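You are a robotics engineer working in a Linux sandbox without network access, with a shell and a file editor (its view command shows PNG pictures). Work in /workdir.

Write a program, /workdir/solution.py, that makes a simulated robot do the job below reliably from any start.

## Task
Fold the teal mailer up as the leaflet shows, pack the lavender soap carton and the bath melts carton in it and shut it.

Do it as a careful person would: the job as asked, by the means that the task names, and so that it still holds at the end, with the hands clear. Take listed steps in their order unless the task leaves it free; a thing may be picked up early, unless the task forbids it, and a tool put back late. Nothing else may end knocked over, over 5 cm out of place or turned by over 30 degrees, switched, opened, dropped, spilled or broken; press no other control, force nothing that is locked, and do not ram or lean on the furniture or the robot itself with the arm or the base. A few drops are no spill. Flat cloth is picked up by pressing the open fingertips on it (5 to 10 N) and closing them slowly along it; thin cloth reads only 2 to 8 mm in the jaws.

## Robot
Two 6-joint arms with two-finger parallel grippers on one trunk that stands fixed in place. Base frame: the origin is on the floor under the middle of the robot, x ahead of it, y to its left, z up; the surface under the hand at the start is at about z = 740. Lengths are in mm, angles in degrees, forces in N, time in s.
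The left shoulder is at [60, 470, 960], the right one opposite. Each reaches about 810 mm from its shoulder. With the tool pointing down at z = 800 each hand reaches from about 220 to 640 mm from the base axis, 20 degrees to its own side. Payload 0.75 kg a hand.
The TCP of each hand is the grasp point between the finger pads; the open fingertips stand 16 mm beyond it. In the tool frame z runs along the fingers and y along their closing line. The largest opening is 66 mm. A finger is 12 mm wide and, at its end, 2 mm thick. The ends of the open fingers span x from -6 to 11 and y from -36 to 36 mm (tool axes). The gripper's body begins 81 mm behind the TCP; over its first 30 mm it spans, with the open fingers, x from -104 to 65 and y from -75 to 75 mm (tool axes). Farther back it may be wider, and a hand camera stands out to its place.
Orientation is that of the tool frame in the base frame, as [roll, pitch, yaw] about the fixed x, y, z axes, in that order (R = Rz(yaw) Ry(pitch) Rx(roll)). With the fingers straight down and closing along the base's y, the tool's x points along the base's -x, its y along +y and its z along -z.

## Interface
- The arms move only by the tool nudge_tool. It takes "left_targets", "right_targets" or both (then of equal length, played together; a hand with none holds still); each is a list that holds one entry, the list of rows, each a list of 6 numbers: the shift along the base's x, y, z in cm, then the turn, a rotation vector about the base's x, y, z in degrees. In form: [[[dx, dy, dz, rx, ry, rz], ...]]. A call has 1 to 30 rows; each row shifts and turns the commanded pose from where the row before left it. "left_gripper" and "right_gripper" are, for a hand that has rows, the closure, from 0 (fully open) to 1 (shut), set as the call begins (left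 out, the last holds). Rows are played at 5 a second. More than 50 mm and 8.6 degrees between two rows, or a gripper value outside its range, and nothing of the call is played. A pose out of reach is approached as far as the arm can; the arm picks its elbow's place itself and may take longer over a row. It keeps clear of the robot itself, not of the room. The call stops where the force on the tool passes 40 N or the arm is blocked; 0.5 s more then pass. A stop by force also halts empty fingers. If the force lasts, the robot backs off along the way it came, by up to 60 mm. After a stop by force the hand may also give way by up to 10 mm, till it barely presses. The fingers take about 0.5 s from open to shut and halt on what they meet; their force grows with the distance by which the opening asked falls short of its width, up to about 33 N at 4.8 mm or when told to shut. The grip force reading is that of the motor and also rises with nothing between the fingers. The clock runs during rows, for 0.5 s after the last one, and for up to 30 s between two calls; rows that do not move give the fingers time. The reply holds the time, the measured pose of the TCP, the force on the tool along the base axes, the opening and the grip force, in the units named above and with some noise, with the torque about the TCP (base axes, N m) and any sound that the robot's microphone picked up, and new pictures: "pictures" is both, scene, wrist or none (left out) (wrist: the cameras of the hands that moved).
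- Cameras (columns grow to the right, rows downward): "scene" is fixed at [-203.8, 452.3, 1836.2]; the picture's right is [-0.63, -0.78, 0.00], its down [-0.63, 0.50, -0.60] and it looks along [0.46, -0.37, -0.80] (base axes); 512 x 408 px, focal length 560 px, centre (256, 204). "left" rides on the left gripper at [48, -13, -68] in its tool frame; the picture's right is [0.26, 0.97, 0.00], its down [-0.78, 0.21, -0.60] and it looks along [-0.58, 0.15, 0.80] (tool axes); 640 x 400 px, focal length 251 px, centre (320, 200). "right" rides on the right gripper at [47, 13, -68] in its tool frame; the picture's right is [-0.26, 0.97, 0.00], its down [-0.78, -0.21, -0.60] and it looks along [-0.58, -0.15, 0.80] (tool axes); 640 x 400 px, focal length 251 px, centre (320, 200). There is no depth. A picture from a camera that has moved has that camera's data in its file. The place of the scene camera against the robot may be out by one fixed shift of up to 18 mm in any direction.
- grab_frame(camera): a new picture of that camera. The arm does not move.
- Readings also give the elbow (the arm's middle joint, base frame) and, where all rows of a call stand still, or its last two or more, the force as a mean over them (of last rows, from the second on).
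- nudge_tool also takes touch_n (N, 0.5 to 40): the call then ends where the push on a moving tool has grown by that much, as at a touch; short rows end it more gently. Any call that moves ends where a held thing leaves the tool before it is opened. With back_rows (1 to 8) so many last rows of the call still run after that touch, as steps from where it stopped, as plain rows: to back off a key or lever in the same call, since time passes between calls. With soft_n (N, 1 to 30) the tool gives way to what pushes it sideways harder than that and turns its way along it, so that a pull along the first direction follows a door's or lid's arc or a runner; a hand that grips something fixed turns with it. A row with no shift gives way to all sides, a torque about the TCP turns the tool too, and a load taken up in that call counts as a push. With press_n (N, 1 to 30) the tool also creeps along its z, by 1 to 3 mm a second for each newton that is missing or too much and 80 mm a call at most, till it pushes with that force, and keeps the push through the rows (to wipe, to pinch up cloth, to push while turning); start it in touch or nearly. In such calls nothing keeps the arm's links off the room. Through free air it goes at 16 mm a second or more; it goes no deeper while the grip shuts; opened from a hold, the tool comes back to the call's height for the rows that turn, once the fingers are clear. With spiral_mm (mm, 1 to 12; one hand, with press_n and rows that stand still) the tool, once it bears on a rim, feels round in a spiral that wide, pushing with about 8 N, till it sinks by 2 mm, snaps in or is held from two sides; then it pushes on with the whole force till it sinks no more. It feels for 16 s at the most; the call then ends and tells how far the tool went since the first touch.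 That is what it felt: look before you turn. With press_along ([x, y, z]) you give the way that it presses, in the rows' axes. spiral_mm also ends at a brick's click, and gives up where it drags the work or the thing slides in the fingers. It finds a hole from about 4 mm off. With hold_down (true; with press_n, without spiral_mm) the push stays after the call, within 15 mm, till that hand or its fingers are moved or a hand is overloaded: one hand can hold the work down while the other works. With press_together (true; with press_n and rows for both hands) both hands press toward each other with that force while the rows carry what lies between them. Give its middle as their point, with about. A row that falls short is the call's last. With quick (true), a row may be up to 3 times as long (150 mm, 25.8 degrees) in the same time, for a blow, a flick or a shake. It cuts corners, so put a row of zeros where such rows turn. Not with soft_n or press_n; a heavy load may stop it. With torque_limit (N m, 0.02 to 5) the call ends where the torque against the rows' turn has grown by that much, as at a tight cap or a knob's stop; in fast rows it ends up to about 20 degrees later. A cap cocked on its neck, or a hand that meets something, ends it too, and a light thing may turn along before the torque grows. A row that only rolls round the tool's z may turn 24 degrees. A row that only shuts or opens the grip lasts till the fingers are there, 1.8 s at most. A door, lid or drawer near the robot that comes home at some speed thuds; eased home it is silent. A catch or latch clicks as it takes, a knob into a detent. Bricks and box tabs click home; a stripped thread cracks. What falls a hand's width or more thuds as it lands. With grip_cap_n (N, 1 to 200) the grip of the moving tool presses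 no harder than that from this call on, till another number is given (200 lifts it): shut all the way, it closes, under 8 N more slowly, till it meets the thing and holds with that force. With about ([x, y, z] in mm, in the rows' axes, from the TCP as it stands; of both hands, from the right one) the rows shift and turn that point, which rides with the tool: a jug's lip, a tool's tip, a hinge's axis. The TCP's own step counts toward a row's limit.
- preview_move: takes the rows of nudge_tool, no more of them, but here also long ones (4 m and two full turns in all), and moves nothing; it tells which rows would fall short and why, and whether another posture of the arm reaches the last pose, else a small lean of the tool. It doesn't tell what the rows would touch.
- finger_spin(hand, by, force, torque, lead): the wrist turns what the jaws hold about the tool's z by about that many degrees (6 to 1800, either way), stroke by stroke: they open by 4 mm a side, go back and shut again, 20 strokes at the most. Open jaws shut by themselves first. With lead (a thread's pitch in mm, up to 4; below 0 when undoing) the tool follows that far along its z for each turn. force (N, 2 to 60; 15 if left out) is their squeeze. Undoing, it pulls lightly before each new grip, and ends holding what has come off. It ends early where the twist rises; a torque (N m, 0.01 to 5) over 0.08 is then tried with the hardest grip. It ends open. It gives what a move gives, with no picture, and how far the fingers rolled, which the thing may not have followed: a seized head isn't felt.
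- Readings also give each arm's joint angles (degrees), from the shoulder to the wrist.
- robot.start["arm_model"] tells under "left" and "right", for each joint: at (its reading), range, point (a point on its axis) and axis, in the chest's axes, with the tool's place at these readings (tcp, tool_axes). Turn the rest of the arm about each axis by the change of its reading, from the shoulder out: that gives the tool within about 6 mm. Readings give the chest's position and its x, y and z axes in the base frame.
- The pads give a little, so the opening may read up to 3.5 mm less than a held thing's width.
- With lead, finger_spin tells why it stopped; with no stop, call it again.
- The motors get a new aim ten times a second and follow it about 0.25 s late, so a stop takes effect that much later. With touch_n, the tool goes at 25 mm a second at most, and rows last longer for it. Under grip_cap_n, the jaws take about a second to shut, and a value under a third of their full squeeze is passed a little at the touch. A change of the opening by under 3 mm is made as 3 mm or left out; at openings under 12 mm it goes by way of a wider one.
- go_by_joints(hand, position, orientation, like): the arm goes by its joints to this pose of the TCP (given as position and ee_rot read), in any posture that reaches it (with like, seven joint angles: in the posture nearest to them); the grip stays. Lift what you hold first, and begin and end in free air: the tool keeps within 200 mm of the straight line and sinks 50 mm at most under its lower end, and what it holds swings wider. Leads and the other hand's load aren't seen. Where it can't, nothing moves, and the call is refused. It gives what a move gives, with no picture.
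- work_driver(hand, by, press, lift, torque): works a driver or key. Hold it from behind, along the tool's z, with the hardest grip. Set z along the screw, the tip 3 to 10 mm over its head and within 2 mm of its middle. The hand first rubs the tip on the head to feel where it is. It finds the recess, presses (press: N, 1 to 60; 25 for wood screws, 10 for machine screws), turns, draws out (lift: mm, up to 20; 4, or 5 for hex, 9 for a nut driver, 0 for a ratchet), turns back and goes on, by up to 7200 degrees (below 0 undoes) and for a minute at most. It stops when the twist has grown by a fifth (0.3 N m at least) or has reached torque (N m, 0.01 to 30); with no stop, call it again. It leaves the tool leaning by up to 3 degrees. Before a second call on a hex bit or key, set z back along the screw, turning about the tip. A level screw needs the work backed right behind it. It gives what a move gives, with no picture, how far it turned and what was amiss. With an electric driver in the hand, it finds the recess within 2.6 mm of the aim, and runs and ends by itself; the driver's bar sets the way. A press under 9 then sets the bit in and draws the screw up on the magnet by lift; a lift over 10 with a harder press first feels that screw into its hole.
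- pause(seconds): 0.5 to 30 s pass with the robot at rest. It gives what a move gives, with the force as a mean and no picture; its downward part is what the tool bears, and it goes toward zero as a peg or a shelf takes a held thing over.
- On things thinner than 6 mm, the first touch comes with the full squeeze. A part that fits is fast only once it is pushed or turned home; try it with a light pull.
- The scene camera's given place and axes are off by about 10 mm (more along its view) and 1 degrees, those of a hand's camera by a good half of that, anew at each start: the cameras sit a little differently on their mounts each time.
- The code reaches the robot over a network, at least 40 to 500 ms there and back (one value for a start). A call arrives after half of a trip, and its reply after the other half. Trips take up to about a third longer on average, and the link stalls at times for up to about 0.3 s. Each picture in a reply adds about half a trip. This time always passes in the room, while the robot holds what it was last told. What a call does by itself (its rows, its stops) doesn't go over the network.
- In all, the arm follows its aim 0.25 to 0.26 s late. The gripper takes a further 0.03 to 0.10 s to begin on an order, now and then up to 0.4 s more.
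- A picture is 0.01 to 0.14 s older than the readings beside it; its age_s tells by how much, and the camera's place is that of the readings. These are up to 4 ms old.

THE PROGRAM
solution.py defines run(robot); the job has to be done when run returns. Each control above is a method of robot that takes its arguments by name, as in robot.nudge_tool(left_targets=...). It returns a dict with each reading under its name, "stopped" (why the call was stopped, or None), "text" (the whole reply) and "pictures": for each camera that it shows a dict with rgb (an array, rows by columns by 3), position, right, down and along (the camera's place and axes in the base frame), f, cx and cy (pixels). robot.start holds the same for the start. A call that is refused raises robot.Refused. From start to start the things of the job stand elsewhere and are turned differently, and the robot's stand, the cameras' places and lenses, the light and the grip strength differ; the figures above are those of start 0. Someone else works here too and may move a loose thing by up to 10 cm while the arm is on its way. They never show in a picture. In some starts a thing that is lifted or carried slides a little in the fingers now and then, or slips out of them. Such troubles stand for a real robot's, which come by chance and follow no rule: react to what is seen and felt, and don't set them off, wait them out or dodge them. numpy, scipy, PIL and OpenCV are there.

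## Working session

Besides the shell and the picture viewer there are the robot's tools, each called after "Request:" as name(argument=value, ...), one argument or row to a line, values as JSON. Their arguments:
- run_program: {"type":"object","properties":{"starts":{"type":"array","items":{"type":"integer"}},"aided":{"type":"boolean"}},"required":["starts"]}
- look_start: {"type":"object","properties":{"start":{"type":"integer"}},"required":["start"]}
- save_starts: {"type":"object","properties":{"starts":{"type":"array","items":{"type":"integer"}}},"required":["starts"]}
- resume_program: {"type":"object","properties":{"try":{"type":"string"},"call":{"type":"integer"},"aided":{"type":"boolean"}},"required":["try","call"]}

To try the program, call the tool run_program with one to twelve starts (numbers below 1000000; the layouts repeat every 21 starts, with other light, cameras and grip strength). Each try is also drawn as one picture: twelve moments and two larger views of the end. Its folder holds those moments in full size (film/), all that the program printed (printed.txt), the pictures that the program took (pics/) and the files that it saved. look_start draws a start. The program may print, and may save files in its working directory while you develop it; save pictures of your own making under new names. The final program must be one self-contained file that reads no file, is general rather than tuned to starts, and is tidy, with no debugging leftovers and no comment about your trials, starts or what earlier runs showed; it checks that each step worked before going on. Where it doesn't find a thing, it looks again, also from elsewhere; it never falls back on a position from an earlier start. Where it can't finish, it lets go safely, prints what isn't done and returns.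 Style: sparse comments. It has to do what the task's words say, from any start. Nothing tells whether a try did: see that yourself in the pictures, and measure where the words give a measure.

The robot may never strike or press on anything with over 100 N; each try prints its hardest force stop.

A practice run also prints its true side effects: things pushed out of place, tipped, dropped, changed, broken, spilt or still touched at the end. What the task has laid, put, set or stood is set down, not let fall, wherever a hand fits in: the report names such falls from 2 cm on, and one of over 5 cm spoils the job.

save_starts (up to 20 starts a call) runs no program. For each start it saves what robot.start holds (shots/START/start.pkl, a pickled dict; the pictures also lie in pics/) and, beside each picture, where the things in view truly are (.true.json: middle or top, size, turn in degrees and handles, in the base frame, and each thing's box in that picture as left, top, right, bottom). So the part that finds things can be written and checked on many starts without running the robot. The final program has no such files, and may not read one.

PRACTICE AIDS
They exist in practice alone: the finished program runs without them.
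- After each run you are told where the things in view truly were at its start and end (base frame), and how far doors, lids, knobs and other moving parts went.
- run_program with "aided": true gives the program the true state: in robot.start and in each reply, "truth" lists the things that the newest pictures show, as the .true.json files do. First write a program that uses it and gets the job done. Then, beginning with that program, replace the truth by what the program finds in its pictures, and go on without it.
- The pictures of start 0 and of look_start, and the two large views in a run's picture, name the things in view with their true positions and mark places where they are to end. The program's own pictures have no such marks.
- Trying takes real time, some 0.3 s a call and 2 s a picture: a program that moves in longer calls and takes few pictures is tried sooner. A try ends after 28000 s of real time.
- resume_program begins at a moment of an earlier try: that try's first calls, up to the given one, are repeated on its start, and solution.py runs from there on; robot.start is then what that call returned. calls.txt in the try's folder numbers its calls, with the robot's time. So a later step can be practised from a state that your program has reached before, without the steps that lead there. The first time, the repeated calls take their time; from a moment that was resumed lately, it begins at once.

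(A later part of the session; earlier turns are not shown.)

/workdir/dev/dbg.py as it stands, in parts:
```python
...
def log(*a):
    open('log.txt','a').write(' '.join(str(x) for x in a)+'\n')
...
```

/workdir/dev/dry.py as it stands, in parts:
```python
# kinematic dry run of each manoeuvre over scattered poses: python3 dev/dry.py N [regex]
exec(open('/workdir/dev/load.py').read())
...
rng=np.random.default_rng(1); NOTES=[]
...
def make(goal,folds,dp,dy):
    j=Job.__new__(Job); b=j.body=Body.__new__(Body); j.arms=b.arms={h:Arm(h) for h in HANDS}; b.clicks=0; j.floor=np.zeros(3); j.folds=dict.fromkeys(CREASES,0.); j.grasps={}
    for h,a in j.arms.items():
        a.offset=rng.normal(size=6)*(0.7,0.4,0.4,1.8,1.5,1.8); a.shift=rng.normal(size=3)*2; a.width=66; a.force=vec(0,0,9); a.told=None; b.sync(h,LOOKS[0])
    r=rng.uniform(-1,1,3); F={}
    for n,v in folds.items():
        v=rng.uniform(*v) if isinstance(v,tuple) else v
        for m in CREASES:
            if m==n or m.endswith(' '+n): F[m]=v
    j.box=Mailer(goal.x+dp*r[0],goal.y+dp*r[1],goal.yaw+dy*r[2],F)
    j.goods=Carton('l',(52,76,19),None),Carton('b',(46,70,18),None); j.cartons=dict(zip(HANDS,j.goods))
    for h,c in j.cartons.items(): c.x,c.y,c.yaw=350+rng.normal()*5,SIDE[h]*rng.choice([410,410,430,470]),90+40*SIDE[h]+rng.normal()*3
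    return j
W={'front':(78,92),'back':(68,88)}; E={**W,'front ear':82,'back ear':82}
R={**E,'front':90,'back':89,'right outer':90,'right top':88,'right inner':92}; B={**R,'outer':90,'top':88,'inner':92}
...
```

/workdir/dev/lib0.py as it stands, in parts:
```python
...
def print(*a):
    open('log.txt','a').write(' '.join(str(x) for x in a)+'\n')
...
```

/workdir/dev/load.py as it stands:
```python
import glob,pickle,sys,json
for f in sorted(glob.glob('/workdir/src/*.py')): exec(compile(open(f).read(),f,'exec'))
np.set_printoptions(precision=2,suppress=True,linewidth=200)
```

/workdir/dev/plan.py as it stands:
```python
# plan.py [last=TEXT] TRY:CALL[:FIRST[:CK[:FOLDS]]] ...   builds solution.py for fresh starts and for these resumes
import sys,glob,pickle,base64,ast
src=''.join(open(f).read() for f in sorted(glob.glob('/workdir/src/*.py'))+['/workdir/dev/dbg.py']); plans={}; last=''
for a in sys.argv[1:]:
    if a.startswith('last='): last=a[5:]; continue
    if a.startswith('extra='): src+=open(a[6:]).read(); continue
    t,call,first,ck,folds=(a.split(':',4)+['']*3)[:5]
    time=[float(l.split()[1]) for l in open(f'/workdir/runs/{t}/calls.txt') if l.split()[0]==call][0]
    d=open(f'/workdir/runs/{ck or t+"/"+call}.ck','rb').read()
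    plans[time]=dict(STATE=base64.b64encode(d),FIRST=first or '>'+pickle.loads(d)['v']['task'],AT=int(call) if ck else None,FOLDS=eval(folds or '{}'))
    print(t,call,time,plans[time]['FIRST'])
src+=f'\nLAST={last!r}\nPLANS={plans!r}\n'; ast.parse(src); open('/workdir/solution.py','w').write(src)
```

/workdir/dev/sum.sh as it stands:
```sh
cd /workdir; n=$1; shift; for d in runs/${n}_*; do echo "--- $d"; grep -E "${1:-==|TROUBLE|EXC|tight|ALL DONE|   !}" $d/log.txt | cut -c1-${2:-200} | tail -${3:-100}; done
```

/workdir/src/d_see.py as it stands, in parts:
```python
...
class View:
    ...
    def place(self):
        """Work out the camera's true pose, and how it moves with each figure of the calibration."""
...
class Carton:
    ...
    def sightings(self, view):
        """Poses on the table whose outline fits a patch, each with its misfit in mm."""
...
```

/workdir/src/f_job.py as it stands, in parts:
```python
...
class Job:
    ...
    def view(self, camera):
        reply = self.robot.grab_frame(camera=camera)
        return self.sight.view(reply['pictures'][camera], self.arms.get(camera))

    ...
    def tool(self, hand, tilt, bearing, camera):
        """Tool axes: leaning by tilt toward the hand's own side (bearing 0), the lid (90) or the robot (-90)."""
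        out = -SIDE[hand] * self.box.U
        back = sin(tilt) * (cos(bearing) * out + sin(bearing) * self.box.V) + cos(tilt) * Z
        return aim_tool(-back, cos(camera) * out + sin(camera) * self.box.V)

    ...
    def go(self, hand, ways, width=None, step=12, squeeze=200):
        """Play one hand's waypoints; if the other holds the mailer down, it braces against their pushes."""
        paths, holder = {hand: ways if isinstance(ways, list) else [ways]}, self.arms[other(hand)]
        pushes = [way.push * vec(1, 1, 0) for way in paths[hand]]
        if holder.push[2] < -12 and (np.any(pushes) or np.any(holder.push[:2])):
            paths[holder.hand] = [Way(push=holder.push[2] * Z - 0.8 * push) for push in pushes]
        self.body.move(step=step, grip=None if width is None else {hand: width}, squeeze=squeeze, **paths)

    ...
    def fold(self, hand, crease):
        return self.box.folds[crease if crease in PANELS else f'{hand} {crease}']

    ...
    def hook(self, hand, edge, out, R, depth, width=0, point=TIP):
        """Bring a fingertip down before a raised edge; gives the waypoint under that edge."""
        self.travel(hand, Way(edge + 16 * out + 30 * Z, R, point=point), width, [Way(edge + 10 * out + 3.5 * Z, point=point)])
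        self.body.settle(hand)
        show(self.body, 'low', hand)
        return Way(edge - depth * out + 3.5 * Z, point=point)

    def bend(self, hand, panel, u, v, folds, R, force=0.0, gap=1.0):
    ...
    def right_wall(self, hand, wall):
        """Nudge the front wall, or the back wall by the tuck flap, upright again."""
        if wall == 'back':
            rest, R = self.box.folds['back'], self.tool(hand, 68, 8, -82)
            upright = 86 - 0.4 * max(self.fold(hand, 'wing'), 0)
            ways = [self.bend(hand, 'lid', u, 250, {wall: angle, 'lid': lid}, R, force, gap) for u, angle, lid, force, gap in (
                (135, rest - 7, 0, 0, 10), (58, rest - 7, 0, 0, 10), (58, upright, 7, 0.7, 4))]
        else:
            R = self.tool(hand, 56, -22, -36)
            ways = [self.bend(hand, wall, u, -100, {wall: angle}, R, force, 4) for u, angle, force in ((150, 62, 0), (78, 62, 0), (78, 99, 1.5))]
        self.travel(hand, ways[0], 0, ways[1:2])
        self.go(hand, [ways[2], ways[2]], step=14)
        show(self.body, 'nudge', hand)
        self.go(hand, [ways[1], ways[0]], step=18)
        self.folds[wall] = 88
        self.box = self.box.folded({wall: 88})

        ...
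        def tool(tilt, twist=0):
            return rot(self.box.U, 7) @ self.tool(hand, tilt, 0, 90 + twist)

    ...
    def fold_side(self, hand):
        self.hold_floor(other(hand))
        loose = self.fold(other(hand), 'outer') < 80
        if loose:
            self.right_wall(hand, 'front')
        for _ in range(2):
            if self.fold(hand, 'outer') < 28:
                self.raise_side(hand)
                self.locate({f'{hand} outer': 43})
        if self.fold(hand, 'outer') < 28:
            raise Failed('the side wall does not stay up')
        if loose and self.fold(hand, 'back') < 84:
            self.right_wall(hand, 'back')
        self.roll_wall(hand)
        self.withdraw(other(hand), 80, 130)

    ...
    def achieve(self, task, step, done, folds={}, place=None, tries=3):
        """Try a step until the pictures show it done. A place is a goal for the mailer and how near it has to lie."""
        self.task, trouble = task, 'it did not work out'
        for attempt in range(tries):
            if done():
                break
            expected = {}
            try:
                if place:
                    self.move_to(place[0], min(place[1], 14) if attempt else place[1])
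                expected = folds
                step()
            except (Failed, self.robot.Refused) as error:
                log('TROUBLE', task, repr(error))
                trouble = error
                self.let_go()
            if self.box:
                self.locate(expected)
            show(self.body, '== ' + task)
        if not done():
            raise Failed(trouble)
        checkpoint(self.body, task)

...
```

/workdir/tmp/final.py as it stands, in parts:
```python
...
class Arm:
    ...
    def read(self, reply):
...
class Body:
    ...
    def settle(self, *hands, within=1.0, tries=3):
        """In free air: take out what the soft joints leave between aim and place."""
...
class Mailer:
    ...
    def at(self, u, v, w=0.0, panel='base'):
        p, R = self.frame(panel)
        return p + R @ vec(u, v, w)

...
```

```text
truly, parts that move: teal mailer right inner wall turns from 90 (shut) to 0 (open) degrees: 0 at the start, 0 to 109.5 on the way, 90.9 at the end; teal mailer right wall top turns from 90 (shut) to 0 (open) degrees: 0 at the start, -0.1 to 98.2 on the way, 88.4 at the end; teal mailer right outer wall turns from 90 (shut) to 0 (open) degrees: -0 at the start, -0 to 90.4 on the way, 89.6 at the end; teal mailer right front ear turns from 90 (shut) to 0 (open) degrees: -0 at the start, -37.3 to 141.3 on the way, 89.5 at the end; teal mailer right back ear turns from 90 (shut) to 0 (open) degrees: 0 at the start, -46.1 to 141.3 on the way, 89.5 at the end; teal mailer front wall turns from 90 (shut) to 0 (open) degrees: 0 at the start, 0 to 150.9 on the way, 89.3 at the end; teal mailer right lid wing turns from 90 (shut) to 0 (open) degrees: 0 at the start, -9.7 to 169.2 on the way, 99.8 at the end; teal mailer back wall turns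 from 90 (shut) to 0 (open) degrees: -0 at the start, -0 to 153 on the way, 90.9 at the end

start 16: the program ran to its end; ended at 965 s after 484 calls; force stops 0; side effects: none; picture: runs/088_start16/film.png
truly, at the start (base frame, mm): teal mailer middle [327.0, 35.0, 741.0], turned -122.0 degrees; lavender soap carton middle [380.0, 497.0, 749.0], turned -108.0 degrees; teal mailer inside top [330.0, 33.0, 743.0], turned -122.0 degrees; bath melts carton middle [393.0, -262.0, 749.0], turned 37.0 degrees; teal mailer right back ear middle [339.0, -109.0, 741.0], turned to 0.0 degrees (shut 90.0, open 0.0); teal mailer right outer wall middle [260.0, -71.0, 741.0], turned to -0.0 degrees (shut 90.0, open 0.0); teal mailer back wall middle [401.0, -12.0, 741.0], turned to -0.0 degrees (shut 90.0, open 0.0); teal mailer right wall top middle [241.0, -100.0, 741.0], turned to 0.0 degrees (shut 90.0, open 0.0); teal mailer right lid wing middle [418.0, -147.0, 741.0], turned to 0.0 degrees (shut 90.0, open 0.0); teal mailer right inner wall middle [223.0, -129.0, 741.0], turned to 0.0 degrees (shut 90.0, open 0.0); teal mailer lid middle [474.0, -58.0, 741.0], turned to -0.0 degrees (shut 90.0, open 0.0); teal mailer right front ear middle [192.0, -16.0, 741.0], turned to -0.0 degrees (shut 90.0, open 0.0); teal mailer front wall middle [253.0, 82.0, 741.0], turned to 0.0 degrees (shut 90.0, open 0.0); teal mailer left inner wall middle [431.0, 199.0, 741.0], turned to 0.0 degrees (shut 90.0, open 0.0); teal mailer left back ear middle [462.0, 86.0, 741.0], turned to 0.0 degrees (shut 90.0, open 0.0); teal mailer tuck flap middle [544.0, -102.0, 741.0], turned to -0.0 degrees (shut 90.0, open 0.0)
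truly, at the end (base frame, mm): teal mailer middle [411.0, 16.0, 741.0], turned -81.0 degrees; lavender soap carton middle [349.0, 410.0, 749.0], turned -50.0 degrees; teal mailer inside top [415.0, 16.0, 743.0], turned -81.0 degrees; bath melts carton middle [346.0, -411.0, 749.0], turned 50.0 degrees; teal mailer right inner wall middle [436.0, -143.0, 815.0], turned to 15.0 degrees (shut 90.0, open 0.0); teal mailer left lid wing middle [488.0, 134.0, 854.0], turned to 0.0 degrees (shut 90.0, open 0.0); teal mailer right wall top middle [433.0, -125.0, 787.0], turned to 1.3 degrees (shut 90.0, open 0.0); teal mailer tuck flap middle [530.0, 34.0, 932.0], turned to -0.1 degrees (shut 90.0, open 0.0); teal mailer left front ear middle [365.0, 103.0, 772.0], turned to 81.1 degrees (shut 90.0, open 0.0); teal mailer right lid wing middle [520.0, -74.0, 854.0], turned to 0.2 degrees (shut 90.0, open 0.0); teal mailer right front ear middle [394.0, -80.0, 772.0], turned to 85.7 degrees (shut 90.0, open 0.0); teal mailer left back ear middle [438.0, 114.0, 778.0], turned to 82.1 degrees (shut 90.0, open 0.0); teal mailer lid middle [504.0, 30.0, 853.0], turned to -0.2 degrees (shut 90.0, open 0.0); teal mailer right outer wall middle [429.0, -100.0, 763.0], turned to 42.6 degrees (shut 90.0, open 0.0); teal mailer left inner wall middle [381.0, 207.0, 742.0], turned to 0.1 degrees (shut 90.0, open 0.0); teal mailer left wall top middle [386.0, 174.0, 742.0], turned to -0.1 degrees (shut 90.0, open 0.0)
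truly, parts that move: teal mailer right back ear turns from 90 (shut) to 0 (open) degrees: 0 at the start, -41.3 to 143.2 on the way, 83.7 at the end; teal mailer right outer wall turns from 90 (shut) to 0 (open) degrees: -0 at the start, -0 to 86.1 on the way, 42.6 at the end; teal mailer back wall turns from 90 (shut) to 0 (open) degrees: -0 at the start, -0 to 151.7 on the way, 71.6 at the end; teal mailer right wall top turns from 90 (shut) to 0 (open) degrees: 0 at the start, -0.1 to 14.8 on the way, 1.3 at the end; teal mailer right lid wing turns from 90 (shut) to 0 (open) degrees: 0 at the start, 0 to 5.1 on the way, 0.2 at the end; teal mailer right inner wall turns from 90 (shut) to 0 (open) degrees: 0 at the start, 0 to 32 on the way, 15 at the end; teal mailer lid turns from 90 (shut) to 0 (open) degrees: -0 at the start, -0.7 to 13.8 on the way, -0.2 at the end; teal mailer right front ear turns from 90 (shut) to 0 (open) degrees: -0 at the start, -39.8 to 139.8 on the way, 85.7 at the end

start 17: the program ran to its end; ended at 1411 s after 753 calls; force stops 0; side effects: none; picture: runs/088_start17/film.png
truly, at the start (base frame, mm): teal mailer middle [308.0, -80.0, 741.0], turned -70.0 degrees; lavender soap carton middle [481.0, 200.0, 749.0], turned -11.0 degrees; teal mailer inside top [312.0, -79.0, 743.0], turned -70.0 degrees; bath melts carton middle [383.0, -400.0, 749.0], turned 9.0 degrees; teal mailer left back ear middle [349.0, 58.0, 741.0], turned to 0.0 degrees (shut 90.0, open 0.0); teal mailer right inner wall middle [376.0, -262.0, 741.0], turned to 0.0 degrees (shut 90.0, open 0.0); teal mailer right wall top middle [364.0, -230.0, 741.0], turned to 0.0 degrees (shut 90.0, open 0.0); teal mailer left outer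 wall middle [265.0, 37.0, 741.0], turned to -0.0 degrees (shut 90.0, open 0.0); teal mailer left lid wing middle [435.0, 79.0, 741.0], turned to 0.0 degrees (shut 90.0, open 0.0); teal mailer back wall middle [391.0, -49.0, 741.0], turned to -0.0 degrees (shut 90.0, open 0.0); teal mailer right front ear middle [267.0, -218.0, 741.0], turned to -0.0 degrees (shut 90.0, open 0.0); teal mailer right outer wall middle [352.0, -197.0, 741.0], turned to -0.0 degrees (shut 90.0, open 0.0); teal mailer left wall top middle [253.0, 70.0, 741.0], turned to 0.0 degrees (shut 90.0, open 0.0); teal mailer left inner wall middle [241.0, 102.0, 741.0], turned to 0.0 degrees (shut 90.0, open 0.0); teal mailer lid middle [472.0, -19.0, 741.0], turned to -0.0 degrees (shut 90.0, open 0.0); teal mailer left front ear middle [187.0, -3.0, 741.0], turned to -0.0 degrees (shut 90.0, open 0.0)
truly, at the end (base frame, mm): teal mailer right wall top middle [409.0, -95.0, 805.0], turned to 88.3 degrees (shut 90.0, open 0.0); teal mailer left wall top middle [403.0, 85.0, 804.0], turned to 91.1 degrees (shut 90.0, open 0.0); teal mailer right lid wing middle [410.0, -84.0, 779.0], turned to 95.8 degrees (shut 90.0, open 0.0); teal mailer right outer wall middle [409.0, -98.0, 773.0], turned to 89.6 degrees (shut 90.0, open 0.0); teal mailer right inner wall middle [409.0, -91.0, 774.0], turned to 91.0 degrees (shut 90.0, open 0.0); teal mailer left outer wall middle [403.0, 89.0, 773.0], turned to 89.6 degrees (shut 90.0, open 0.0); teal mailer left lid wing middle [404.0, 75.0, 779.0], turned to 95.8 degrees (shut 90.0, open 0.0); teal mailer left inner wall middle [403.0, 81.0, 773.0], turned to 88.2 degrees (shut 90.0, open 0.0); teal mailer lid middle [406.0, -5.0, 802.0], turned to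 91.2 degrees (shut 90.0, open 0.0); teal mailer front wall middle [349.0, -7.0, 773.0], turned to 89.2 degrees (shut 90.0, open 0.0); teal mailer tuck flap middle [352.0, -7.0, 772.0], turned to 88.4 degrees (shut 90.0, open 0.0); teal mailer back wall middle [462.0, -3.0, 773.0], turned to 91.2 degrees (shut 90.0, open 0.0)
truly, parts that move: teal mailer left back ear turns from 90 (shut) to 0 (open) degrees: 0 at the start, -29.1 to 141.9 on the way, 89.5 at the end; teal mailer right inner wall turns from 90 (shut) to 0 (open) degrees: 0 at the start, 0 to 110.2 on the way, 91 at the end; teal mailer right wall top turns from 90 (shut) to 0 (open) degrees: 0 at the start, -0.1 to 93.6 on the way, 88.3 at the end; teal mailer left outer wall turns from 90 (shut) to 0 (open) degrees: -0 at the start, -0 to 90.4 on the way, 89.6 at the end; teal mailer left lid wing turns from 90 (shut) to 0 (open) degrees: 0 at the start, 0 to 165.3 on the way, 95.8 at the end; teal mailer back wall turns from 90 (shut) to 0 (open) degrees: -0 at the start, -0 to 148.6 on the way, 91.2 at the end; teal mailer right front ear turns from 90 (shut) to 0 (open) degrees: -0 at the start, -48.8 to 135.5 on the way, 89.5 at the end; teal mailer right outer wall turns from 90 (shut) to 0 (open) degrees: -0 at the start, -0 to 90.5 on the way, 89.6 at the end

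start 18: the program ran to its end; ended at 1345 s after 754 calls; force stops 0; side effects: none; picture: runs/088_start18/film.png
truly, at the start (base frame, mm): teal mailer middle [372.0, -116.0, 741.0], turned -57.0 degrees; lavender soap carton middle [537.0, 125.0, 749.0], turned -45.0 degrees; teal mailer inside top [375.0, -114.0, 743.0], turned -57.0 degrees; bath melts carton middle [422.0, -406.0, 749.0], turned -148.0 degrees; teal mailer left back ear middle [382.0, 27.0, 741.0], turned to 0.0 degrees (shut 90.0, open 0.0); teal mailer left wall top middle [285.0, 18.0, 741.0], turned to 0.0 degrees (shut 90.0, open 0.0); teal mailer left outer wall middle [304.0, -11.0, 741.0], turned to -0.0 degrees (shut 90.0, open 0.0); teal mailer left inner wall middle [266.0, 47.0, 741.0], turned to 0.0 degrees (shut 90.0, open 0.0); teal mailer left lid wing middle [461.0, 67.0, 741.0], turned to 0.0 degrees (shut 90.0, open 0.0); teal mailer back wall middle [446.0, -68.0, 741.0], turned to -0.0 degrees (shut 90.0, open 0.0); teal mailer left front ear middle [236.0, -67.0, 741.0], turned to -0.0 degrees (shut 90.0, open 0.0); teal mailer lid middle [518.0, -21.0, 741.0], turned to -0.0 degrees (shut 90.0, open 0.0); teal mailer right front ear middle [362.0, -260.0, 741.0], turned to -0.0 degrees (shut 90.0, open 0.0); teal mailer right inner wall middle [477.0, -279.0, 741.0], turned to 0.0 degrees (shut 90.0, open 0.0); teal mailer right wall top middle [459.0, -250.0, 741.0], turned to 0.0 degrees (shut 90.0, open 0.0); teal mailer right outer wall middle [440.0, -221.0, 741.0], turned to -0.0 degrees (shut 90.0, open 0.0)
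truly, at the end (base frame, mm): teal mailer left wall top middle [399.0, 86.0, 804.0], turned to 93.2 degrees (shut 90.0, open 0.0); teal mailer right wall top middle [406.0, -94.0, 804.0], turned to 90.8 degrees (shut 90.0, open 0.0); teal mailer left outer wall middle [399.0, 90.0, 773.0], turned to 89.6 degrees (shut 90.0, open 0.0); teal mailer left lid wing middle [400.0, 75.0, 779.0], turned to 97.9 degrees (shut 90.0, open 0.0); teal mailer left inner wall middle [399.0, 82.0, 773.0], turned to 86.1 degrees (shut 90.0, open 0.0); teal mailer right outer wall middle [406.0, -97.0, 773.0], turned to 89.6 degrees (shut 90.0, open 0.0); teal mailer right lid wing middle [406.0, -82.0, 779.0], turned to 99.1 degrees (shut 90.0, open 0.0); teal mailer right inner wall middle [406.0, -90.0, 773.0], turned to 88.5 degrees (shut 90.0, open 0.0); teal mailer lid middle [403.0, -4.0, 802.0], turned to 91.2 degrees (shut 90.0, open 0.0); teal mailer front wall middle [346.0, -6.0, 773.0], turned to 89.2 degrees (shut 90.0, open 0.0); teal mailer tuck flap middle [349.0, -6.0, 772.0], turned to 88.4 degrees (shut 90.0, open 0.0); teal mailer back wall middle [458.0, -2.0, 773.0], turned to 91.2 degrees (shut 90.0, open 0.0)
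truly, parts that move: teal mailer left back ear turns from 90 (shut) to 0 (open) degrees: 0 at the start, -36.6 to 139.1 on the way, 89.5 at the end; teal mailer left wall top turns from 90 (shut) to 0 (open) degrees: 0 at the start, -0.1 to 98.5 on the way, 93.2 at the end; teal mailer left outer wall turns from 90 (shut) to 0 (open) degrees: -0 at the start, -0 to 90.4 on the way, 89.6 at the end; teal mailer left inner wall turns from 90 (shut) to 0 (open) degrees: 0 at the start, 0 to 101.9 on the way, 86.1 at the end; teal mailer left lid wing turns from 90 (shut) to 0 (open) degrees: 0 at the start, 0 to 167.4 on the way, 97.9 at the end; teal mailer back wall turns from 90 (shut) to 0 (open) degrees: -0 at the start, -0 to 150.4 on the way, 91.2 at the end; teal mailer left front ear turns from 90 (shut) to 0 (open) degrees: -0 at the start, -30.5 to 139.9 on the way, 89.5 at the end; teal mailer lid turns from 90 (shut) to 0 (open) degrees: -0 at the start, -3.6 to 91.2 on the way, 91.2 at the end

start 19: the program ran to its end; ended at 1508 s after 747 calls; force stops 0; side effects: none; picture: runs/088_start19/film.png
truly, at the start (base frame, mm): teal mailer middle [295.0, -127.0, 741.0], turned -102.0 degrees; lavender soap carton middle [327.0, 265.0, 749.0], turned 107.0 degrees; teal mailer inside top [299.0, -128.0, 743.0], turned -102.0 degrees; bath melts carton middle [518.0, -425.0, 749.0], turned 53.0 degrees; teal mailer left inner wall middle [335.0, 63.0, 741.0], turned to 0.0 degrees (shut 90.0, open 0.0); teal mailer left wall top middle [328.0, 29.0, 741.0], turned to 0.0 degrees (shut 90.0, open 0.0); teal mailer left outer wall middle [321.0, -5.0, 741.0], turned to -0.0 degrees (shut 90.0, open 0.0); teal mailer left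 back ear middle [403.0, -33.0, 741.0], turned to 0.0 degrees (shut 90.0, open 0.0); teal mailer left front ear middle [234.0, 4.0, 741.0], turned to -0.0 degrees (shut 90.0, open 0.0); teal mailer left lid wing middle [488.0, -61.0, 741.0], turned to 0.0 degrees (shut 90.0, open 0.0); teal mailer back wall middle [381.0, -145.0, 741.0], turned to -0.0 degrees (shut 90.0, open 0.0); teal mailer right back ear middle [355.0, -257.0, 741.0], turned to 0.0 degrees (shut 90.0, open 0.0); teal mailer front wall middle [209.0, -109.0, 741.0], turned to 0.0 degrees (shut 90.0, open 0.0); teal mailer right lid wing middle [444.0, -266.0, 741.0], turned to 0.0 degrees (shut 90.0, open 0.0); teal mailer right outer wall middle [269.0, -249.0, 741.0], turned to -0.0 degrees (shut 90.0, open 0.0); teal mailer right wall top middle [261.0, -283.0, 741.0], turned to 0.0 degrees (shut 90.0, open 0.0)
truly, at the end (base frame, mm): teal mailer right wall top middle [406.0, -103.0, 805.0], turned to 90.4 degrees (shut 90.0, open 0.0); teal mailer left wall top middle [413.0, 77.0, 805.0], turned to 82.5 degrees (shut 90.0, open 0.0); teal mailer right lid wing middle [407.0, -91.0, 779.0], turned to 99.7 degrees (shut 90.0, open 0.0); teal mailer right outer wall middle [405.0, -106.0, 773.0], turned to 89.6 degrees (shut 90.0, open 0.0); teal mailer right inner wall middle [406.0, -99.0, 773.0], turned to 88.9 degrees (shut 90.0, open 0.0); teal mailer left outer wall middle [413.0, 81.0, 773.0], turned to 89.6 degrees (shut 90.0, open 0.0); teal mailer left lid wing middle [413.0, 65.0, 779.0], turned to 99.4 degrees (shut 90.0, open 0.0); teal mailer left inner wall middle [413.0, 74.0, 774.0], turned to 96.8 degrees (shut 90.0, open 0.0); teal mailer lid middle [409.0, -13.0, 802.0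], turned to 91.2 degrees (shut 90.0, open 0.0); teal mailer front wall middle [352.0, -10.0, 773.0], turned to 89.2 degrees (shut 90.0, open 0.0); teal mailer tuck flap middle [355.0, -11.0, 772.0], turned to 88.4 degrees (shut 90.0, open 0.0); teal mailer back wall middle [465.0, -15.0, 773.0], turned to 91.2 degrees (shut 90.0, open 0.0)
truly, parts that move: teal mailer left inner wall turns from 90 (shut) to 0 (open) degrees: 0 at the start, -0.1 to 109.3 on the way, 96.8 at the end; teal mailer left wall top turns from 90 (shut) to 0 (open) degrees: 0 at the start, -0.1 to 98.7 on the way, 82.5 at the end; teal mailer left outer wall turns from 90 (shut) to 0 (open) degrees: -0 at the start, -0 to 90.4 on the way, 89.6 at the end; teal mailer left back ear turns from 90 (shut) to 0 (open) degrees: 0 at the start, -41.8 to 140.4 on the way, 89.5 at the end; teal mailer left front ear turns from 90 (shut) to 0 (open) degrees: -0 at the start, -40.4 to 138.7 on the way, 89.5 at the end; teal mailer left lid wing turns from 90 (shut) to 0 (open) degrees: 0 at the start, 0 to 168.1 on the way, 99.4 at the end; teal mailer back wall turns from 90 (shut) to 0 (open) degrees: -0 at the start, -0 to 151.8 on the way, 91.2 at the end; teal mailer right back ear turns from 90 (shut) to 0 (open) degrees: 0 at the start, -41.8 to 140.8 on the way, 89.5 at the end

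start 20: the program ran to its end; ended at 1532 s after 731 calls; force stops 0; side effects: none; picture: runs/088_start20/film.png
truly, at the start (base frame, mm): teal mailer middle [296.0, -79.0, 741.0], turned -69.0 degrees; lavender soap carton middle [514.0, 170.0, 749.0], turned 142.0 degrees; teal mailer inside top [300.0, -77.0, 743.0], turned -69.0 degrees; bath melts carton middle [507.0, -313.0, 749.0], turned 57.0 degrees; teal mailer left back ear middle [336.0, 60.0, 741.0], turned to 0.0 degrees (shut 90.0, open 0.0); teal mailer left lid wing middle [421.0, 82.0, 741.0], turned to 0.0 degrees (shut 90.0, open 0.0); teal mailer left outer wall middle [251.0, 38.0, 741.0], turned to -0.0 degrees (shut 90.0, open 0.0); teal mailer left wall top middle [239.0, 70.0, 741.0], turned to 0.0 degrees (shut 90.0, open 0.0); teal mailer back wall middle [378.0, -47.0, 741.0], turned to -0.0 degrees (shut 90.0, open 0.0); teal mailer left inner wall middle [226.0, 102.0, 741.0], turned to 0.0 degrees (shut 90.0, open 0.0); teal mailer lid middle [459.0, -16.0, 741.0], turned to -0.0 degrees (shut 90.0, open 0.0); teal mailer right inner wall middle [366.0, -260.0, 741.0], turned to 0.0 degrees (shut 90.0, open 0.0); teal mailer right wall top middle [354.0, -228.0, 741.0], turned to 0.0 degrees (shut 90.0, open 0.0); teal mailer left front ear middle [174.0, -3.0, 741.0], turned to -0.0 degrees (shut 90.0, open 0.0); teal mailer right back ear middle [418.0, -155.0, 741.0], turned to 0.0 degrees (shut 90.0, open 0.0); teal mailer right outer wall middle [341.0, -195.0, 741.0], turned to -0.0 degrees (shut 90.0, open 0.0)
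truly, at the end (base frame, mm): teal mailer left wall top middle [411.0, 87.0, 804.0], turned to 93.6 degrees (shut 90.0, open 0.0); teal mailer right wall top middle [415.0, -93.0, 804.0], turned to 93.2 degrees (shut 90.0, open 0.0); teal mailer left outer wall middle [410.0, 90.0, 773.0], turned to 89.6 degrees (shut 90.0, open 0.0); teal mailer left lid wing middle [412.0, 75.0, 779.0], turned to 100.3 degrees (shut 90.0, open 0.0); teal mailer left inner wall middle [411.0, 83.0, 773.0], turned to 85.7 degrees (shut 90.0, open 0.0); teal mailer right outer wall middle [416.0, -97.0, 773.0], turned to 89.6 degrees (shut 90.0, open 0.0); teal mailer right lid wing middle [416.0, -82.0, 779.0], turned to 99.2 degrees (shut 90.0, open 0.0); teal mailer right inner wall middle [415.0, -90.0, 773.0], turned to 86.2 degrees (shut 90.0, open 0.0); teal mailer lid middle [413.0, -3.0, 802.0], turned to 91.2 degrees (shut 90.0, open 0.0); teal mailer front wall middle [356.0, -5.0, 773.0], turned to 89.2 degrees (shut 90.0, open 0.0); teal mailer tuck flap middle [359.0, -5.0, 772.0], turned to 88.4 degrees (shut 90.0, open 0.0); teal mailer back wall middle [469.0, -2.0, 773.0], turned to 91.2 degrees (shut 90.0, open 0.0)
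truly, parts that move: teal mailer left back ear turns from 90 (shut) to 0 (open) degrees: 0 at the start, -39.1 to 142.9 on the way, 89.5 at the end; teal mailer left lid wing turns from 90 (shut) to 0 (open) degrees: 0 at the start, 0 to 169.4 on the way, 100.3 at the end; teal mailer left outer wall turns from 90 (shut) to 0 (open) degrees: -0 at the start, -0 to 90.4 on the way, 89.6 at the end; teal mailer left wall top turns from 90 (shut) to 0 (open) degrees: 0 at the start, -0.1 to 98.6 on the way, 93.6 at the end; teal mailer back wall turns from 90 (shut) to 0 (open) degrees: -0 at the start, -0 to 151 on the way, 91.2 at the end; teal mailer left inner wall turns from 90 (shut) to 0 (open) degrees: 0 at the start, 0 to 99.3 on the way, 85.7 at the end; teal mailer lid turns from 90 (shut) to 0 (open) degrees: -0 at the start, -4.2 to 91.2 on the way, 91.2 at the end; teal mailer right inner wall turns from 90 (shut) to 0 (open) degrees: 0 at the start, 0 to 109.1 on the way, 86.2 at the end
```

```bash
cd /workdir && sh dev/sum.sh 088 'TROUBLE|EXC|tight|ALL DONE|limit' 170 8
```

```text
--- runs/088_start0
ALL DONE
--- runs/088_start11
TROUBLE pack the bath melts carton Failed('the bath melts carton slipped out')
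ALL DONE
--- runs/088_start12
TROUBLE move the bath melts carton aside Failed('the bath melts carton slipped out')
ALL DONE
--- runs/088_start13
ALL DONE
--- runs/088_start14
ALL DONE
--- runs/088_start15
ALL DONE
--- runs/088_start16
TROUBLE roll the right side wall Failed('the right arm cannot reach [567. -45. 909.] (17, [22. 68. 24. 69. 81.  5.])')
TROUBLE roll the right side wall Failed('the right arm cannot reach [565. -42. 910.] (12, [23. 68. 25. 69. 80.  4.])')
TROUBLE roll the right side wall Failed('the right arm cannot reach [ 582. -106.  908.]')
EXC Failed(Failed('the right arm cannot reach [ 582. -106.  908.]')) main:1744 do:1573 achieve_folds:1554 achieve:1741 achieve:1548
--- runs/088_start17
ALL DONE
--- runs/088_start18
ALL DONE
--- runs/088_start19
ALL DONE
--- runs/088_start20
ALL DONE
```

```bash
cd /workdir && cp -r src tmp/src_088 && awk '/== crease the front/{f=1} f' runs/088_start16/log.txt | grep -v "short\|up r" | cut -c1-170 | head -40; sh dev/sum.sh 088 '== (fold the right ears|roll the right|crease the front|shut)' 60 8 | grep -v "^---" | awk -F'|' '{print $2}' | awk '{printf "%s %s; ", $1,$2} NR%4==0{print ""}'
```

```text
#297 568s == crease the front wall  | 443,-34 -79.0  FW=90 LFE=-19 RFE=-19 
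CK 297
#313 595s dragged l:e1,3,0 F1,-5,10 r:e-1,0,0 F5,-2,8 | 408,-2 -89.0   
   loc 17 [0.5 0.7 0.1] 69 mis 1,2,0 B=78 LFE=-14(-19) LBE=-19 RFE=-18(-19) RBE=-20(-20)
#320 602s == moved  | 408,-2 -89.0  LFE=-19 RBE=-20 RFE=-19 
   loc 18 [0.8 0.2 0. ] 37 mis 1,0 LFE=-1(-19) LBE=-18(-20) RFE=-19(-19) RBE=0(-20)
   loc 19 [0.6 0.6 0.1] 210 mis 1,1,1,0,0 F=81 LFE=81(81) LBE=85(82) RFE=-19(-19) RBE=-19
#354 694s == fold the left ears in  | 407,-3 -89.0  LBE=82 LFE=81 RFE=-19 
CK 354
   loc 20 [ 2.5  1.4 -0.2] 34 mis 1,0 F=90(80) RFE=-1(-19) RBE=-12(-20)
   loc 21 [0.8 0.5 0.1] 207 mis 2,1,1,0,1 F=81 B=70 RFE=81(82) RBE=85(84)
#386 789s == fold the right ears in  | 406,-2 -89.0  LBE=82 LFE=81 RBE=84 RFE=82 
CK 386
   loc 22 [ 0.7 -0.1  0.1] 32 mis 2,0 F=90(81)
#399 814s nudge r:e-2,-1,-2 F-4,-2,-1 | 408,1 -86.0  FW=92 
   edge felt -1.0
#408 836s pried 44 slip 0.2 floor 0.8 r:e-1,-1,-1 F-3,-10,5 | 408,2 -86.0  FW=90 RIW=32 RWT=12 
   loc 23 [0.9 0.1 0.5] 32 mis 2,0 RT=4(1) RI=11
#418 854s low r:e0,1,0 F2,0,-3 | 408,2 -86.0  RIW=14 
#426 866s let go r:e1,1,1 F1,0,1 | 408,2 -86.0  RBE=84 RFE=82 
   loc 24 [ 0.8 -0.   0.4] 32 mis 1,3 RO=43(43)
TROUBLE roll the right side wall Failed('the right arm cannot reach [567. -45. 909.] (17, [22. 68. 24. 69. 81.  5.])')
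   loc 25 [0.3 0.5 0.3] 68 mis 1,2,3 RO=42(43) RT=4(1) RI=13(15)
#436 880s == roll the right side wall  | 408,4 -86.0  LBE=82 LFE=81 RBE=84 RFE=82 RIW=15 ROW=43 
   loc 26 [0.3 0.8 0.5] 31 mis 2,3 
#450 905s nudge r:e-2,-2,-3 F-5,-3,1 | 410,6 -84.0  FW=92 RFE=88 ROW=48 
TROUBLE roll the right side wall Failed('the right arm cannot reach [565. -42. 910.] (12, [23. 68. 25. 69. 80.  4.])')
   loc 27 [0.3 0.4 0.6] 67 mis 1,2,0 RO=42(42) RT=4(1) RI=13(15)
#460 921s == roll the right side wall  | 410,10 -84.0  LBE=82 LFE=81 RFE=86 RIW=15 ROW=42 
   loc 28 [ 1.  -0.2  0.7] 31 mis 1,0 
#474 947s nudge r:e-1,-2,-2 F-7,-6,2 | 412,12 -81.0  RFE=88 ROW=48 
TROUBLE roll the right side wall Failed('the right arm cannot reach [ 582. -106.  908.]')
   loc 29 [ 0.  -0.1  0.1] 65 mis 1,2,0 RO=42(43) RT=4(1) RI=14(15)
#484 964s == roll the right side wall  | 411,16 -81.0  LBE=82 LFE=81 RFE=86 RIW=15 ROW=43 
EXC Failed(Failed('the right arm cannot reach [ 582. -106.  908.]')) main:1744 do:1573 achieve_folds:1554 achieve:1741 achieve:1548
449,-29 -81.0; 407,-2 -89.0; 407,1 -88.0; 412,-13 -91.0; 
448,-36 -79.0; 410,-5 -89.0; 412,-2 -86.0; 413,-3 -86.0; 
449,-33 -82.0; 411,-5 -90.0; 411,-1 -88.0; 406,-5 -85.0; 
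434,-32 -83.0; 399,-4 -89.0; 399,-2 -89.0; 398,-7 -89.0; 
439,-30 -81.0; 403,-1 -89.0; 402,1 -89.0; 401,-5 -88.0; 
435,-34 -84.0; 401,0 -90.0; 400,0 -88.0; 400,-3 -88.0; 
443,-34 -79.0; 406,-2 -89.0; 408,4 -86.0; 410,10 -84.0; 
411,16 -81.0; 438,-37 -85.0; 407,-3 -90.0; 408,1 -88.0; 
406,-5 -88.0; 444,-33 -79.0; 403,-5 -89.0; 404,-2 -88.0; 
402,-4 -88.0; 443,-42 -80.0; 404,-7 -90.0; 404,-5 -89.0; 
409,-13 -92.0; 452,-33 -79.0; 410,-3 -89.0; 411,-1 -87.0; 
413,-3 -88.0; 
```

```bash
cd /workdir && python3 - <<'E'
p='src/f_job.py'; s=open(p).read()
s=s.replace("self.tool(hand, 68, 8, -82)","self.tool(hand, 70, -6, -96)")
s=s.replace("(135, rest - 7, 0, 0, 10), (58, rest - 7, 0, 0, 10)","(135, rest - 6, 0, 0, 10), (58, rest - 6, 0, 0, 10)")
s=s.replace("""        if loose:
            self.right_wall(hand, 'front')
""","""        if loose and (self.fold(hand, 'outer') < 28 or self.fold(hand, 'front') < 82):
            self.right_wall(hand, 'front')
""")
open(p,'w').write(s)
p='dev/dry.py'; s=open(p).read()
s=s.replace("v=rng.uniform(*v) if isinstance(v,tuple) else v","v=v[0]+(v[1]-v[0])*np.clip(rng.uniform(-.6,1.4),0,1) if isinstance(v,tuple) else v")
s=s.replace("W={'front':(78,92),'back':(68,88)}","W={'front':(75,92),'back':(65,88)}")
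open(p,'w').write(s)
E
(python3 dev/dry.py 100 'fold_side|shut|flaps|pack' > tmp/d1.txt &  python3 dev/dry.py 100 'back|front|shift|ears' > tmp/d2.txt; wait); cat tmp/d2.txt tmp/d1.txt
```

```text
0 raise_back right j6 166 j5 32 j2 54
1 start_front right j6 172 j5 10 j2 60
      5 start_front:371 [ 363.  -28. -123.] reach [ 333.  -76. 1024.] (0, [ 55.  -6. 118.  -9.  12.   5.])
2 crease_back right j6 168 j5 30 j2 68
      1 crease_back:346 hold:205 plant:187 [ 383.  -31. -125.] ot reach [476.  87. 744.] (7, [ 28.  69.  43.  41.  82. 163.])
3 shift  j6 91 j5 17 j2 46
4 raise_front right j6 144 j5 23 j2 56
5 crease_front right j6 172 j5 18 j2 52
6 shift  j6 87 j5 26 j2 44
7 fold_ears left j6 165 j5 16 j2 60
8 fold_ears right j6 166 j5 16 j2 60
13 shift  j6 85 j5 20 j2 43
14 shift  j6 68 j5 37 j2 43
15 shift  j6 69 j5 37 j2 43
16 shift  j6 89 j5 13 j2 51
9 fold_side right j6 170 j5 12 j2 59
10 fold_side left j6 172 j5 6 j2 46
11 fold_side right j6 169 j5 20 j2 56
12 fold_side left j6 167 j5 20 j2 47
17 pack left j6 141 j5 16 j2 55
18 pack right j6 139 j5 14 j2 55
19 fold_flaps right j6 111 j5 26 j2 62
20 fold_flaps left j6 112 j5 26 j2 65
21 shut left j6 175 j5 22 j2 49
```

```bash
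cd /workdir && cat > tmp/st2.py <<'E'
import re,glob,sys,numpy as np,collections
D=collections.defaultdict(list)
for d in sorted(sum((glob.glob(f'runs/{a}_*') for a in sys.argv[1:]),[])):
    prev=None
    for l in open(d+'/log.txt'):
        m=re.match(r'#\d+ \d+s == (.*?)  \| (-?\d+),(-?\d+) (-?[\d.]+)',l)
        if m:
            t=re.sub('lavender soap|bath melts','X',m[1])
            if t!='moved' and prev: D[t].append(prev)
            if t=='moved': D['moves'].append((0,0,0))
            prev=[float(x) for x in m.groups()[1:]]
for t,v in D.items():
    v=np.array(v); print(f'{t:45}',len(v),'x',v[:,0].min(),v[:,0].max(),'y',v[:,1].min(),v[:,1].max(),'yaw',v[:,2].min(),v[:,2].max())
E
python3 tmp/st2.py 085 088; grep -h "pried" runs/08[58]*/log.txt | awk '{print $4}' | sort | uniq -c; grep -h -c "== moved" runs/08[58]*/log.txt | tr '\n' ' '; grep -h "press [lr]:" runs/08[58]*/log.txt | tail -12 | cut -c1-120
```

```text
move the X carton aside                       39 x 256.0 394.0 y -169.0 162.0 yaw -127.0 53.0
moves                                         83 x 0 0 y 0 0 yaw 0 0
raise the back wall                           19 x 307.0 324.0 y -37.0 -13.0 yaw -116.0 -109.0
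bend the front wall                           19 x 368.0 387.0 y -38.0 -14.0 yaw -120.0 -112.0
crease the back wall                          19 x 368.0 389.0 y -40.0 -15.0 yaw -120.0 -112.0
raise the front wall                          19 x 433.0 448.0 y -42.0 -33.0 yaw -87.0 -81.0
crease the front wall                         19 x 431.0 447.0 y -43.0 -32.0 yaw -87.0 -80.0
fold the left ears in                         19 x 401.0 414.0 y -7.0 0.0 yaw -90.0 -88.0
fold the right ears in                        19 x 400.0 412.0 y -8.0 -2.0 yaw -90.0 -88.0
roll the right side wall                      23 x 399.0 424.0 y -7.0 39.0 yaw -91.0 -84.0
roll the left side wall                       16 x 399.0 412.0 y -5.0 4.0 yaw -89.0 -83.0
pack the X carton                             33 x 396.0 411.0 y -10.0 1.0 yaw -88.0 -83.0
fold in the tuck flap and the right wing      16 x 396.0 411.0 y -9.0 0.0 yaw -88.0 -83.0
fold in the tuck flap and the left wing       17 x 396.0 412.0 y -14.0 -1.0 yaw -88.0 -82.0
shut the lid                                  16 x 397.0 413.0 y -14.0 3.0 yaw -88.0 -81.0
     19 33
     38 44
3 6 4 7 4 4 5 4 4 4 4 5 4 3 4 4 5 4 5 #743 1391s press l:e3,7,-3 F2,-1,4 | 407,-5 -88.0  L=91 TF=88 
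#744 1392s press l:e3,7,-4 F3,-1,10 | 407,-5 -88.0   
#745 1393s press l:e3,7,-4 F2,0,10 | 407,-5 -88.0   
#744 1326s press l:e5,4,-4 F3,0,5 | 404,-5 -88.0  L=91 TF=88 
#745 1327s press l:e5,4,-4 F3,-1,9 | 404,-5 -88.0   
#746 1328s press l:e5,4,-4 F2,0,12 | 404,-5 -88.0   
#735 1485s press l:e5,7,-4 F0,1,5 | 410,-13 -92.0  L=91 TF=88 
#736 1486s press l:e5,7,-4 F0,3,10 | 410,-13 -92.0   
#737 1487s press l:e5,7,-4 F2,-1,12 | 410,-13 -92.0   
#721 1510s press l:e6,5,-3 F2,0,5 | 414,-4 -88.0  TF=88 
#722 1511s press l:e6,5,-3 F0,1,7 | 414,-4 -88.0   
#723 1512s press l:e7,5,-3 F2,-2,11 | 414,-4 -88.0   
```

```bash
cd /workdir && for s in 11 12; do grep -B6 -A14 "TROUBLE" runs/088_start$s/log.txt | cut -c1-150; echo; done; grep -h "   !" runs/08[58]*/log.txt | sed 's/[0-9.]\+/N/g' | cut -c1-110 | sort | uniq -c | sort -rn | head -20
```

```text
   carton [ 349.5 -469.1   50.1] [ 2.4  0.9 -0.1]
#623 1237s gripped 0.0 r:e-2,0,-2 F0,0,1 | 411,-6 -86.0   
   carton [ 328.  -409.6   46.5] [ -19.4 -267.4 -189.3]
   carton [ 328.9 -406.6   49.6] [1.2 1.4 0.4]
#643 1268s gripped 45.2 r:e-1,-1,-2 F0,-1,4 | 411,-6 -86.0   
   ! 645 heard: thud / stopped in row 13 (right hand): the held thing left the tool; the commanded pose is now the measured one
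TROUBLE pack the bath melts carton Failed('the bath melts carton slipped out')
   loc 32 [ 1.8 -0.8  0.5] 37 mis 2,1,5 
#653 1288s == pack the bath melts carton  | 411,-6 -86.0  BW=90 FW=89 LIW=87 LOW=90 LWT=92 RIW=86 ROW=90 RWT=93 
   carton [ 367.5 -329.    63.3] [38.1 75.7 -0.1]
   carton [ 367.4 -328.9   63.4] [0.5 0.1 0.4]
#666 1309s gripped 45.2 r:e0,0,2 F0,0,2 | 411,-6 -86.0   
#671 1319s over r:e2,3,3 F1,-1,-3 | 411,-6 -86.0   
#675 1325s down r:e0,1,2 F-2,-4,7 | 411,-6 -86.0   
   loc 33 [ 1.6 -0.7  0.6] 29 mis 6,7,16 
#681 1334s == pack the bath melts carton  | 411,-7 -86.0  BW=90 FW=89 LFE=90 LIW=87 LOW=90 LWT=92 RIW=86 ROW=90 RWT=93 
CK 681
#684 1344s wall 8.7 l:e2,0,1 F-2,3,1 | 412,-9 -86.0   
   loc 34 [ 1.4 -0.1 -0.3] 17 mis 0,9 
#692 1358s pinched 1.9 r:e0,2,-2 F-3,-1,1 | 412,-9 -85.0  TF=2 
#694 1371s turned r:e0,3,2 F-3,-2,5 | 413,-8 -85.0  RLW=-10 TF=125 

   loc 1 [0.1 0.  0. ] 76 mis 0,0,0 
#58 106s == move the lavender soap carton aside  | 328,-29 -66.0   
CK 58
   carton [ 415.6 -388.7   52.5] [-0.9  4.8 -0.8]
#67 122s gripped 45.2 r:e-1,0,-2 F0,0,3 | 328,-29 -66.0   
   ! 69 stopped in row 2 (right hand): the held thing left the tool; the commanded pose is now the measured one
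TROUBLE move the bath melts carton aside Failed('the bath melts carton slipped out')
   loc 2 [ 0.3 -0.1  0. ] 77 mis 0,0,0 
#79 137s == move the bath melts carton aside  | 328,-29 -66.0   
   carton [ 416.6 -388.7   52.4] [0.8 0.6 1.7]
#86 151s gripped 45.2 r:e-3,-1,-1 F0,0,3 | 328,-29 -66.0   
#89 156s down r:e0,0,0 F2,-1,4 | 328,-29 -66.0   
   loc 3 [ 0.3 -0.1 -0.1] 77 mis 0,0,0 
#96 164s == move the bath melts carton aside  | 328,-29 -66.0   
CK 96
#112 187s dragged l:e6,4,0 F-4,5,6 r:e0,0,1 F6,0,10 | 315,-28 -109.0   
   loc 4 [ 0.7 -0.1  0.4] 77 mis 0,0,0 
#119 196s == moved  | 315,-28 -109.0   
   loc 5 [0.3 0.1 0.4] 44 mis 0,0 
   edge felt -0.8
#138 234s pried 33 slip 0.4 floor -0.4 r:e0,-2,-2 F8,-1,1 | 315,-28 -109.0  BW=23 L=14 RLW=6 

     32    ! N heard: click, click
     25    ! N stopped in row N (right hand): the held thing left the tool; the commanded pose is now the measured one
     23    ! N stopped in row N (left hand): the held thing left the tool; the commanded pose is now the measured one
      1    ! N heard: thud / stopped in row N (right hand): the held thing left the tool; the commanded pose is now th
```

```bash
cd /workdir && for d in runs/08[158]_*; do echo $d $(grep -E "== (find|move the)" $d/log.txt | awk -F'|' '{print $2}' | awk '{print $1"/"$2}' | uniq) $(grep -c "gripped 0" $d/log.txt) $(grep "   carton" $d/log.txt | python3 -c "
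import sys,re
print([round(max(abs(float(x)) for x in re.findall(r'-?[\d.]+',l.split(']')[1])[:2])) for l in sys.stdin])"); done
```

```text
runs/081_start1 375,124/-87.0 1 [15, 3, 1, 67, 4, 1]
runs/081_start2 350,-44/26.0 0 [3, 85, 2, 2, 1, 1]
runs/081_start3 303,68/-90.0 0 [3, 2]
runs/081_start4 394,-86/53.0 0 [2, 0, 0, 1, 1]
runs/081_start6 316,-99/-124.0 0 [2, 5, 1, 1]
runs/085_start1 375,124/-87.0 0 [17, 1, 1]
runs/085_start10 305,35/-127.0 1 [1, 51, 2, 2]
runs/085_start3 303,68/-90.0 0 [1, 1, 3, 1]
runs/085_start4 394,-86/53.0 0 [2, 1, 0, 1, 1]
runs/085_start5 316,-83/-93.0 0 [2, 1, 1, 2]
runs/085_start7 300,-89/-62.0 0 [1, 5, 1, 2]
runs/085_start8 299,-43/-65.0 1 [2, 1, 1, 350, 4, 0]
runs/085_start9 296,6/-123.0 0 [1, 1, 1, 1]
runs/088_start0 256,21/-76.0 0 [4, 1, 1, 1]
runs/088_start11 346,-169/-109.0 1 [0, 2, 0, 2, 267, 1, 76, 0]
runs/088_start12 328,-29/-66.0 0 [2, 5, 1, 1, 1]
runs/088_start13 323,162/-89.0 322,162/-89.0 0 [2, 0, 2, 1]
runs/088_start14 308,-130/-101.0 0 [2, 4, 0, 1]
runs/088_start15 348,19/-96.0 0 [1, 0, 1, 1]
runs/088_start16 327,35/-122.0 0 [2, 0]
runs/088_start17 308,-80/-70.0 0 [0, 2, 2, 2]
runs/088_start18 372,-116/-57.0 0 [1, 2, 0, 1]
runs/088_start19 295,-127/-102.0 0 [1, 2, 1, 1]
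runs/088_start20 296,-79/-69.0 0 [0, 1, 0, 1]
```

```bash
cd /workdir && python3 - <<'E'
p='src/f_job.py'; s=open(p).read()
s=s.replace("min(place[1], 14) if attempt else place[1]","9 if attempt else place[1]")
s=s.replace("""            self.body.settle(hand)
            self.go(hand, grasp, step=10)
""","""            self.body.settle(hand)
            log('   close', [(round(m, 1), np.round(at[:2] - (carton.x, carton.y), 1)) for m, at in carton.sightings(self.view(hand))])
            self.go(hand, grasp, step=10)
""")
open(p,'w').write(s)
E
python3 dev/plan.py
```

```text
(no output)
```

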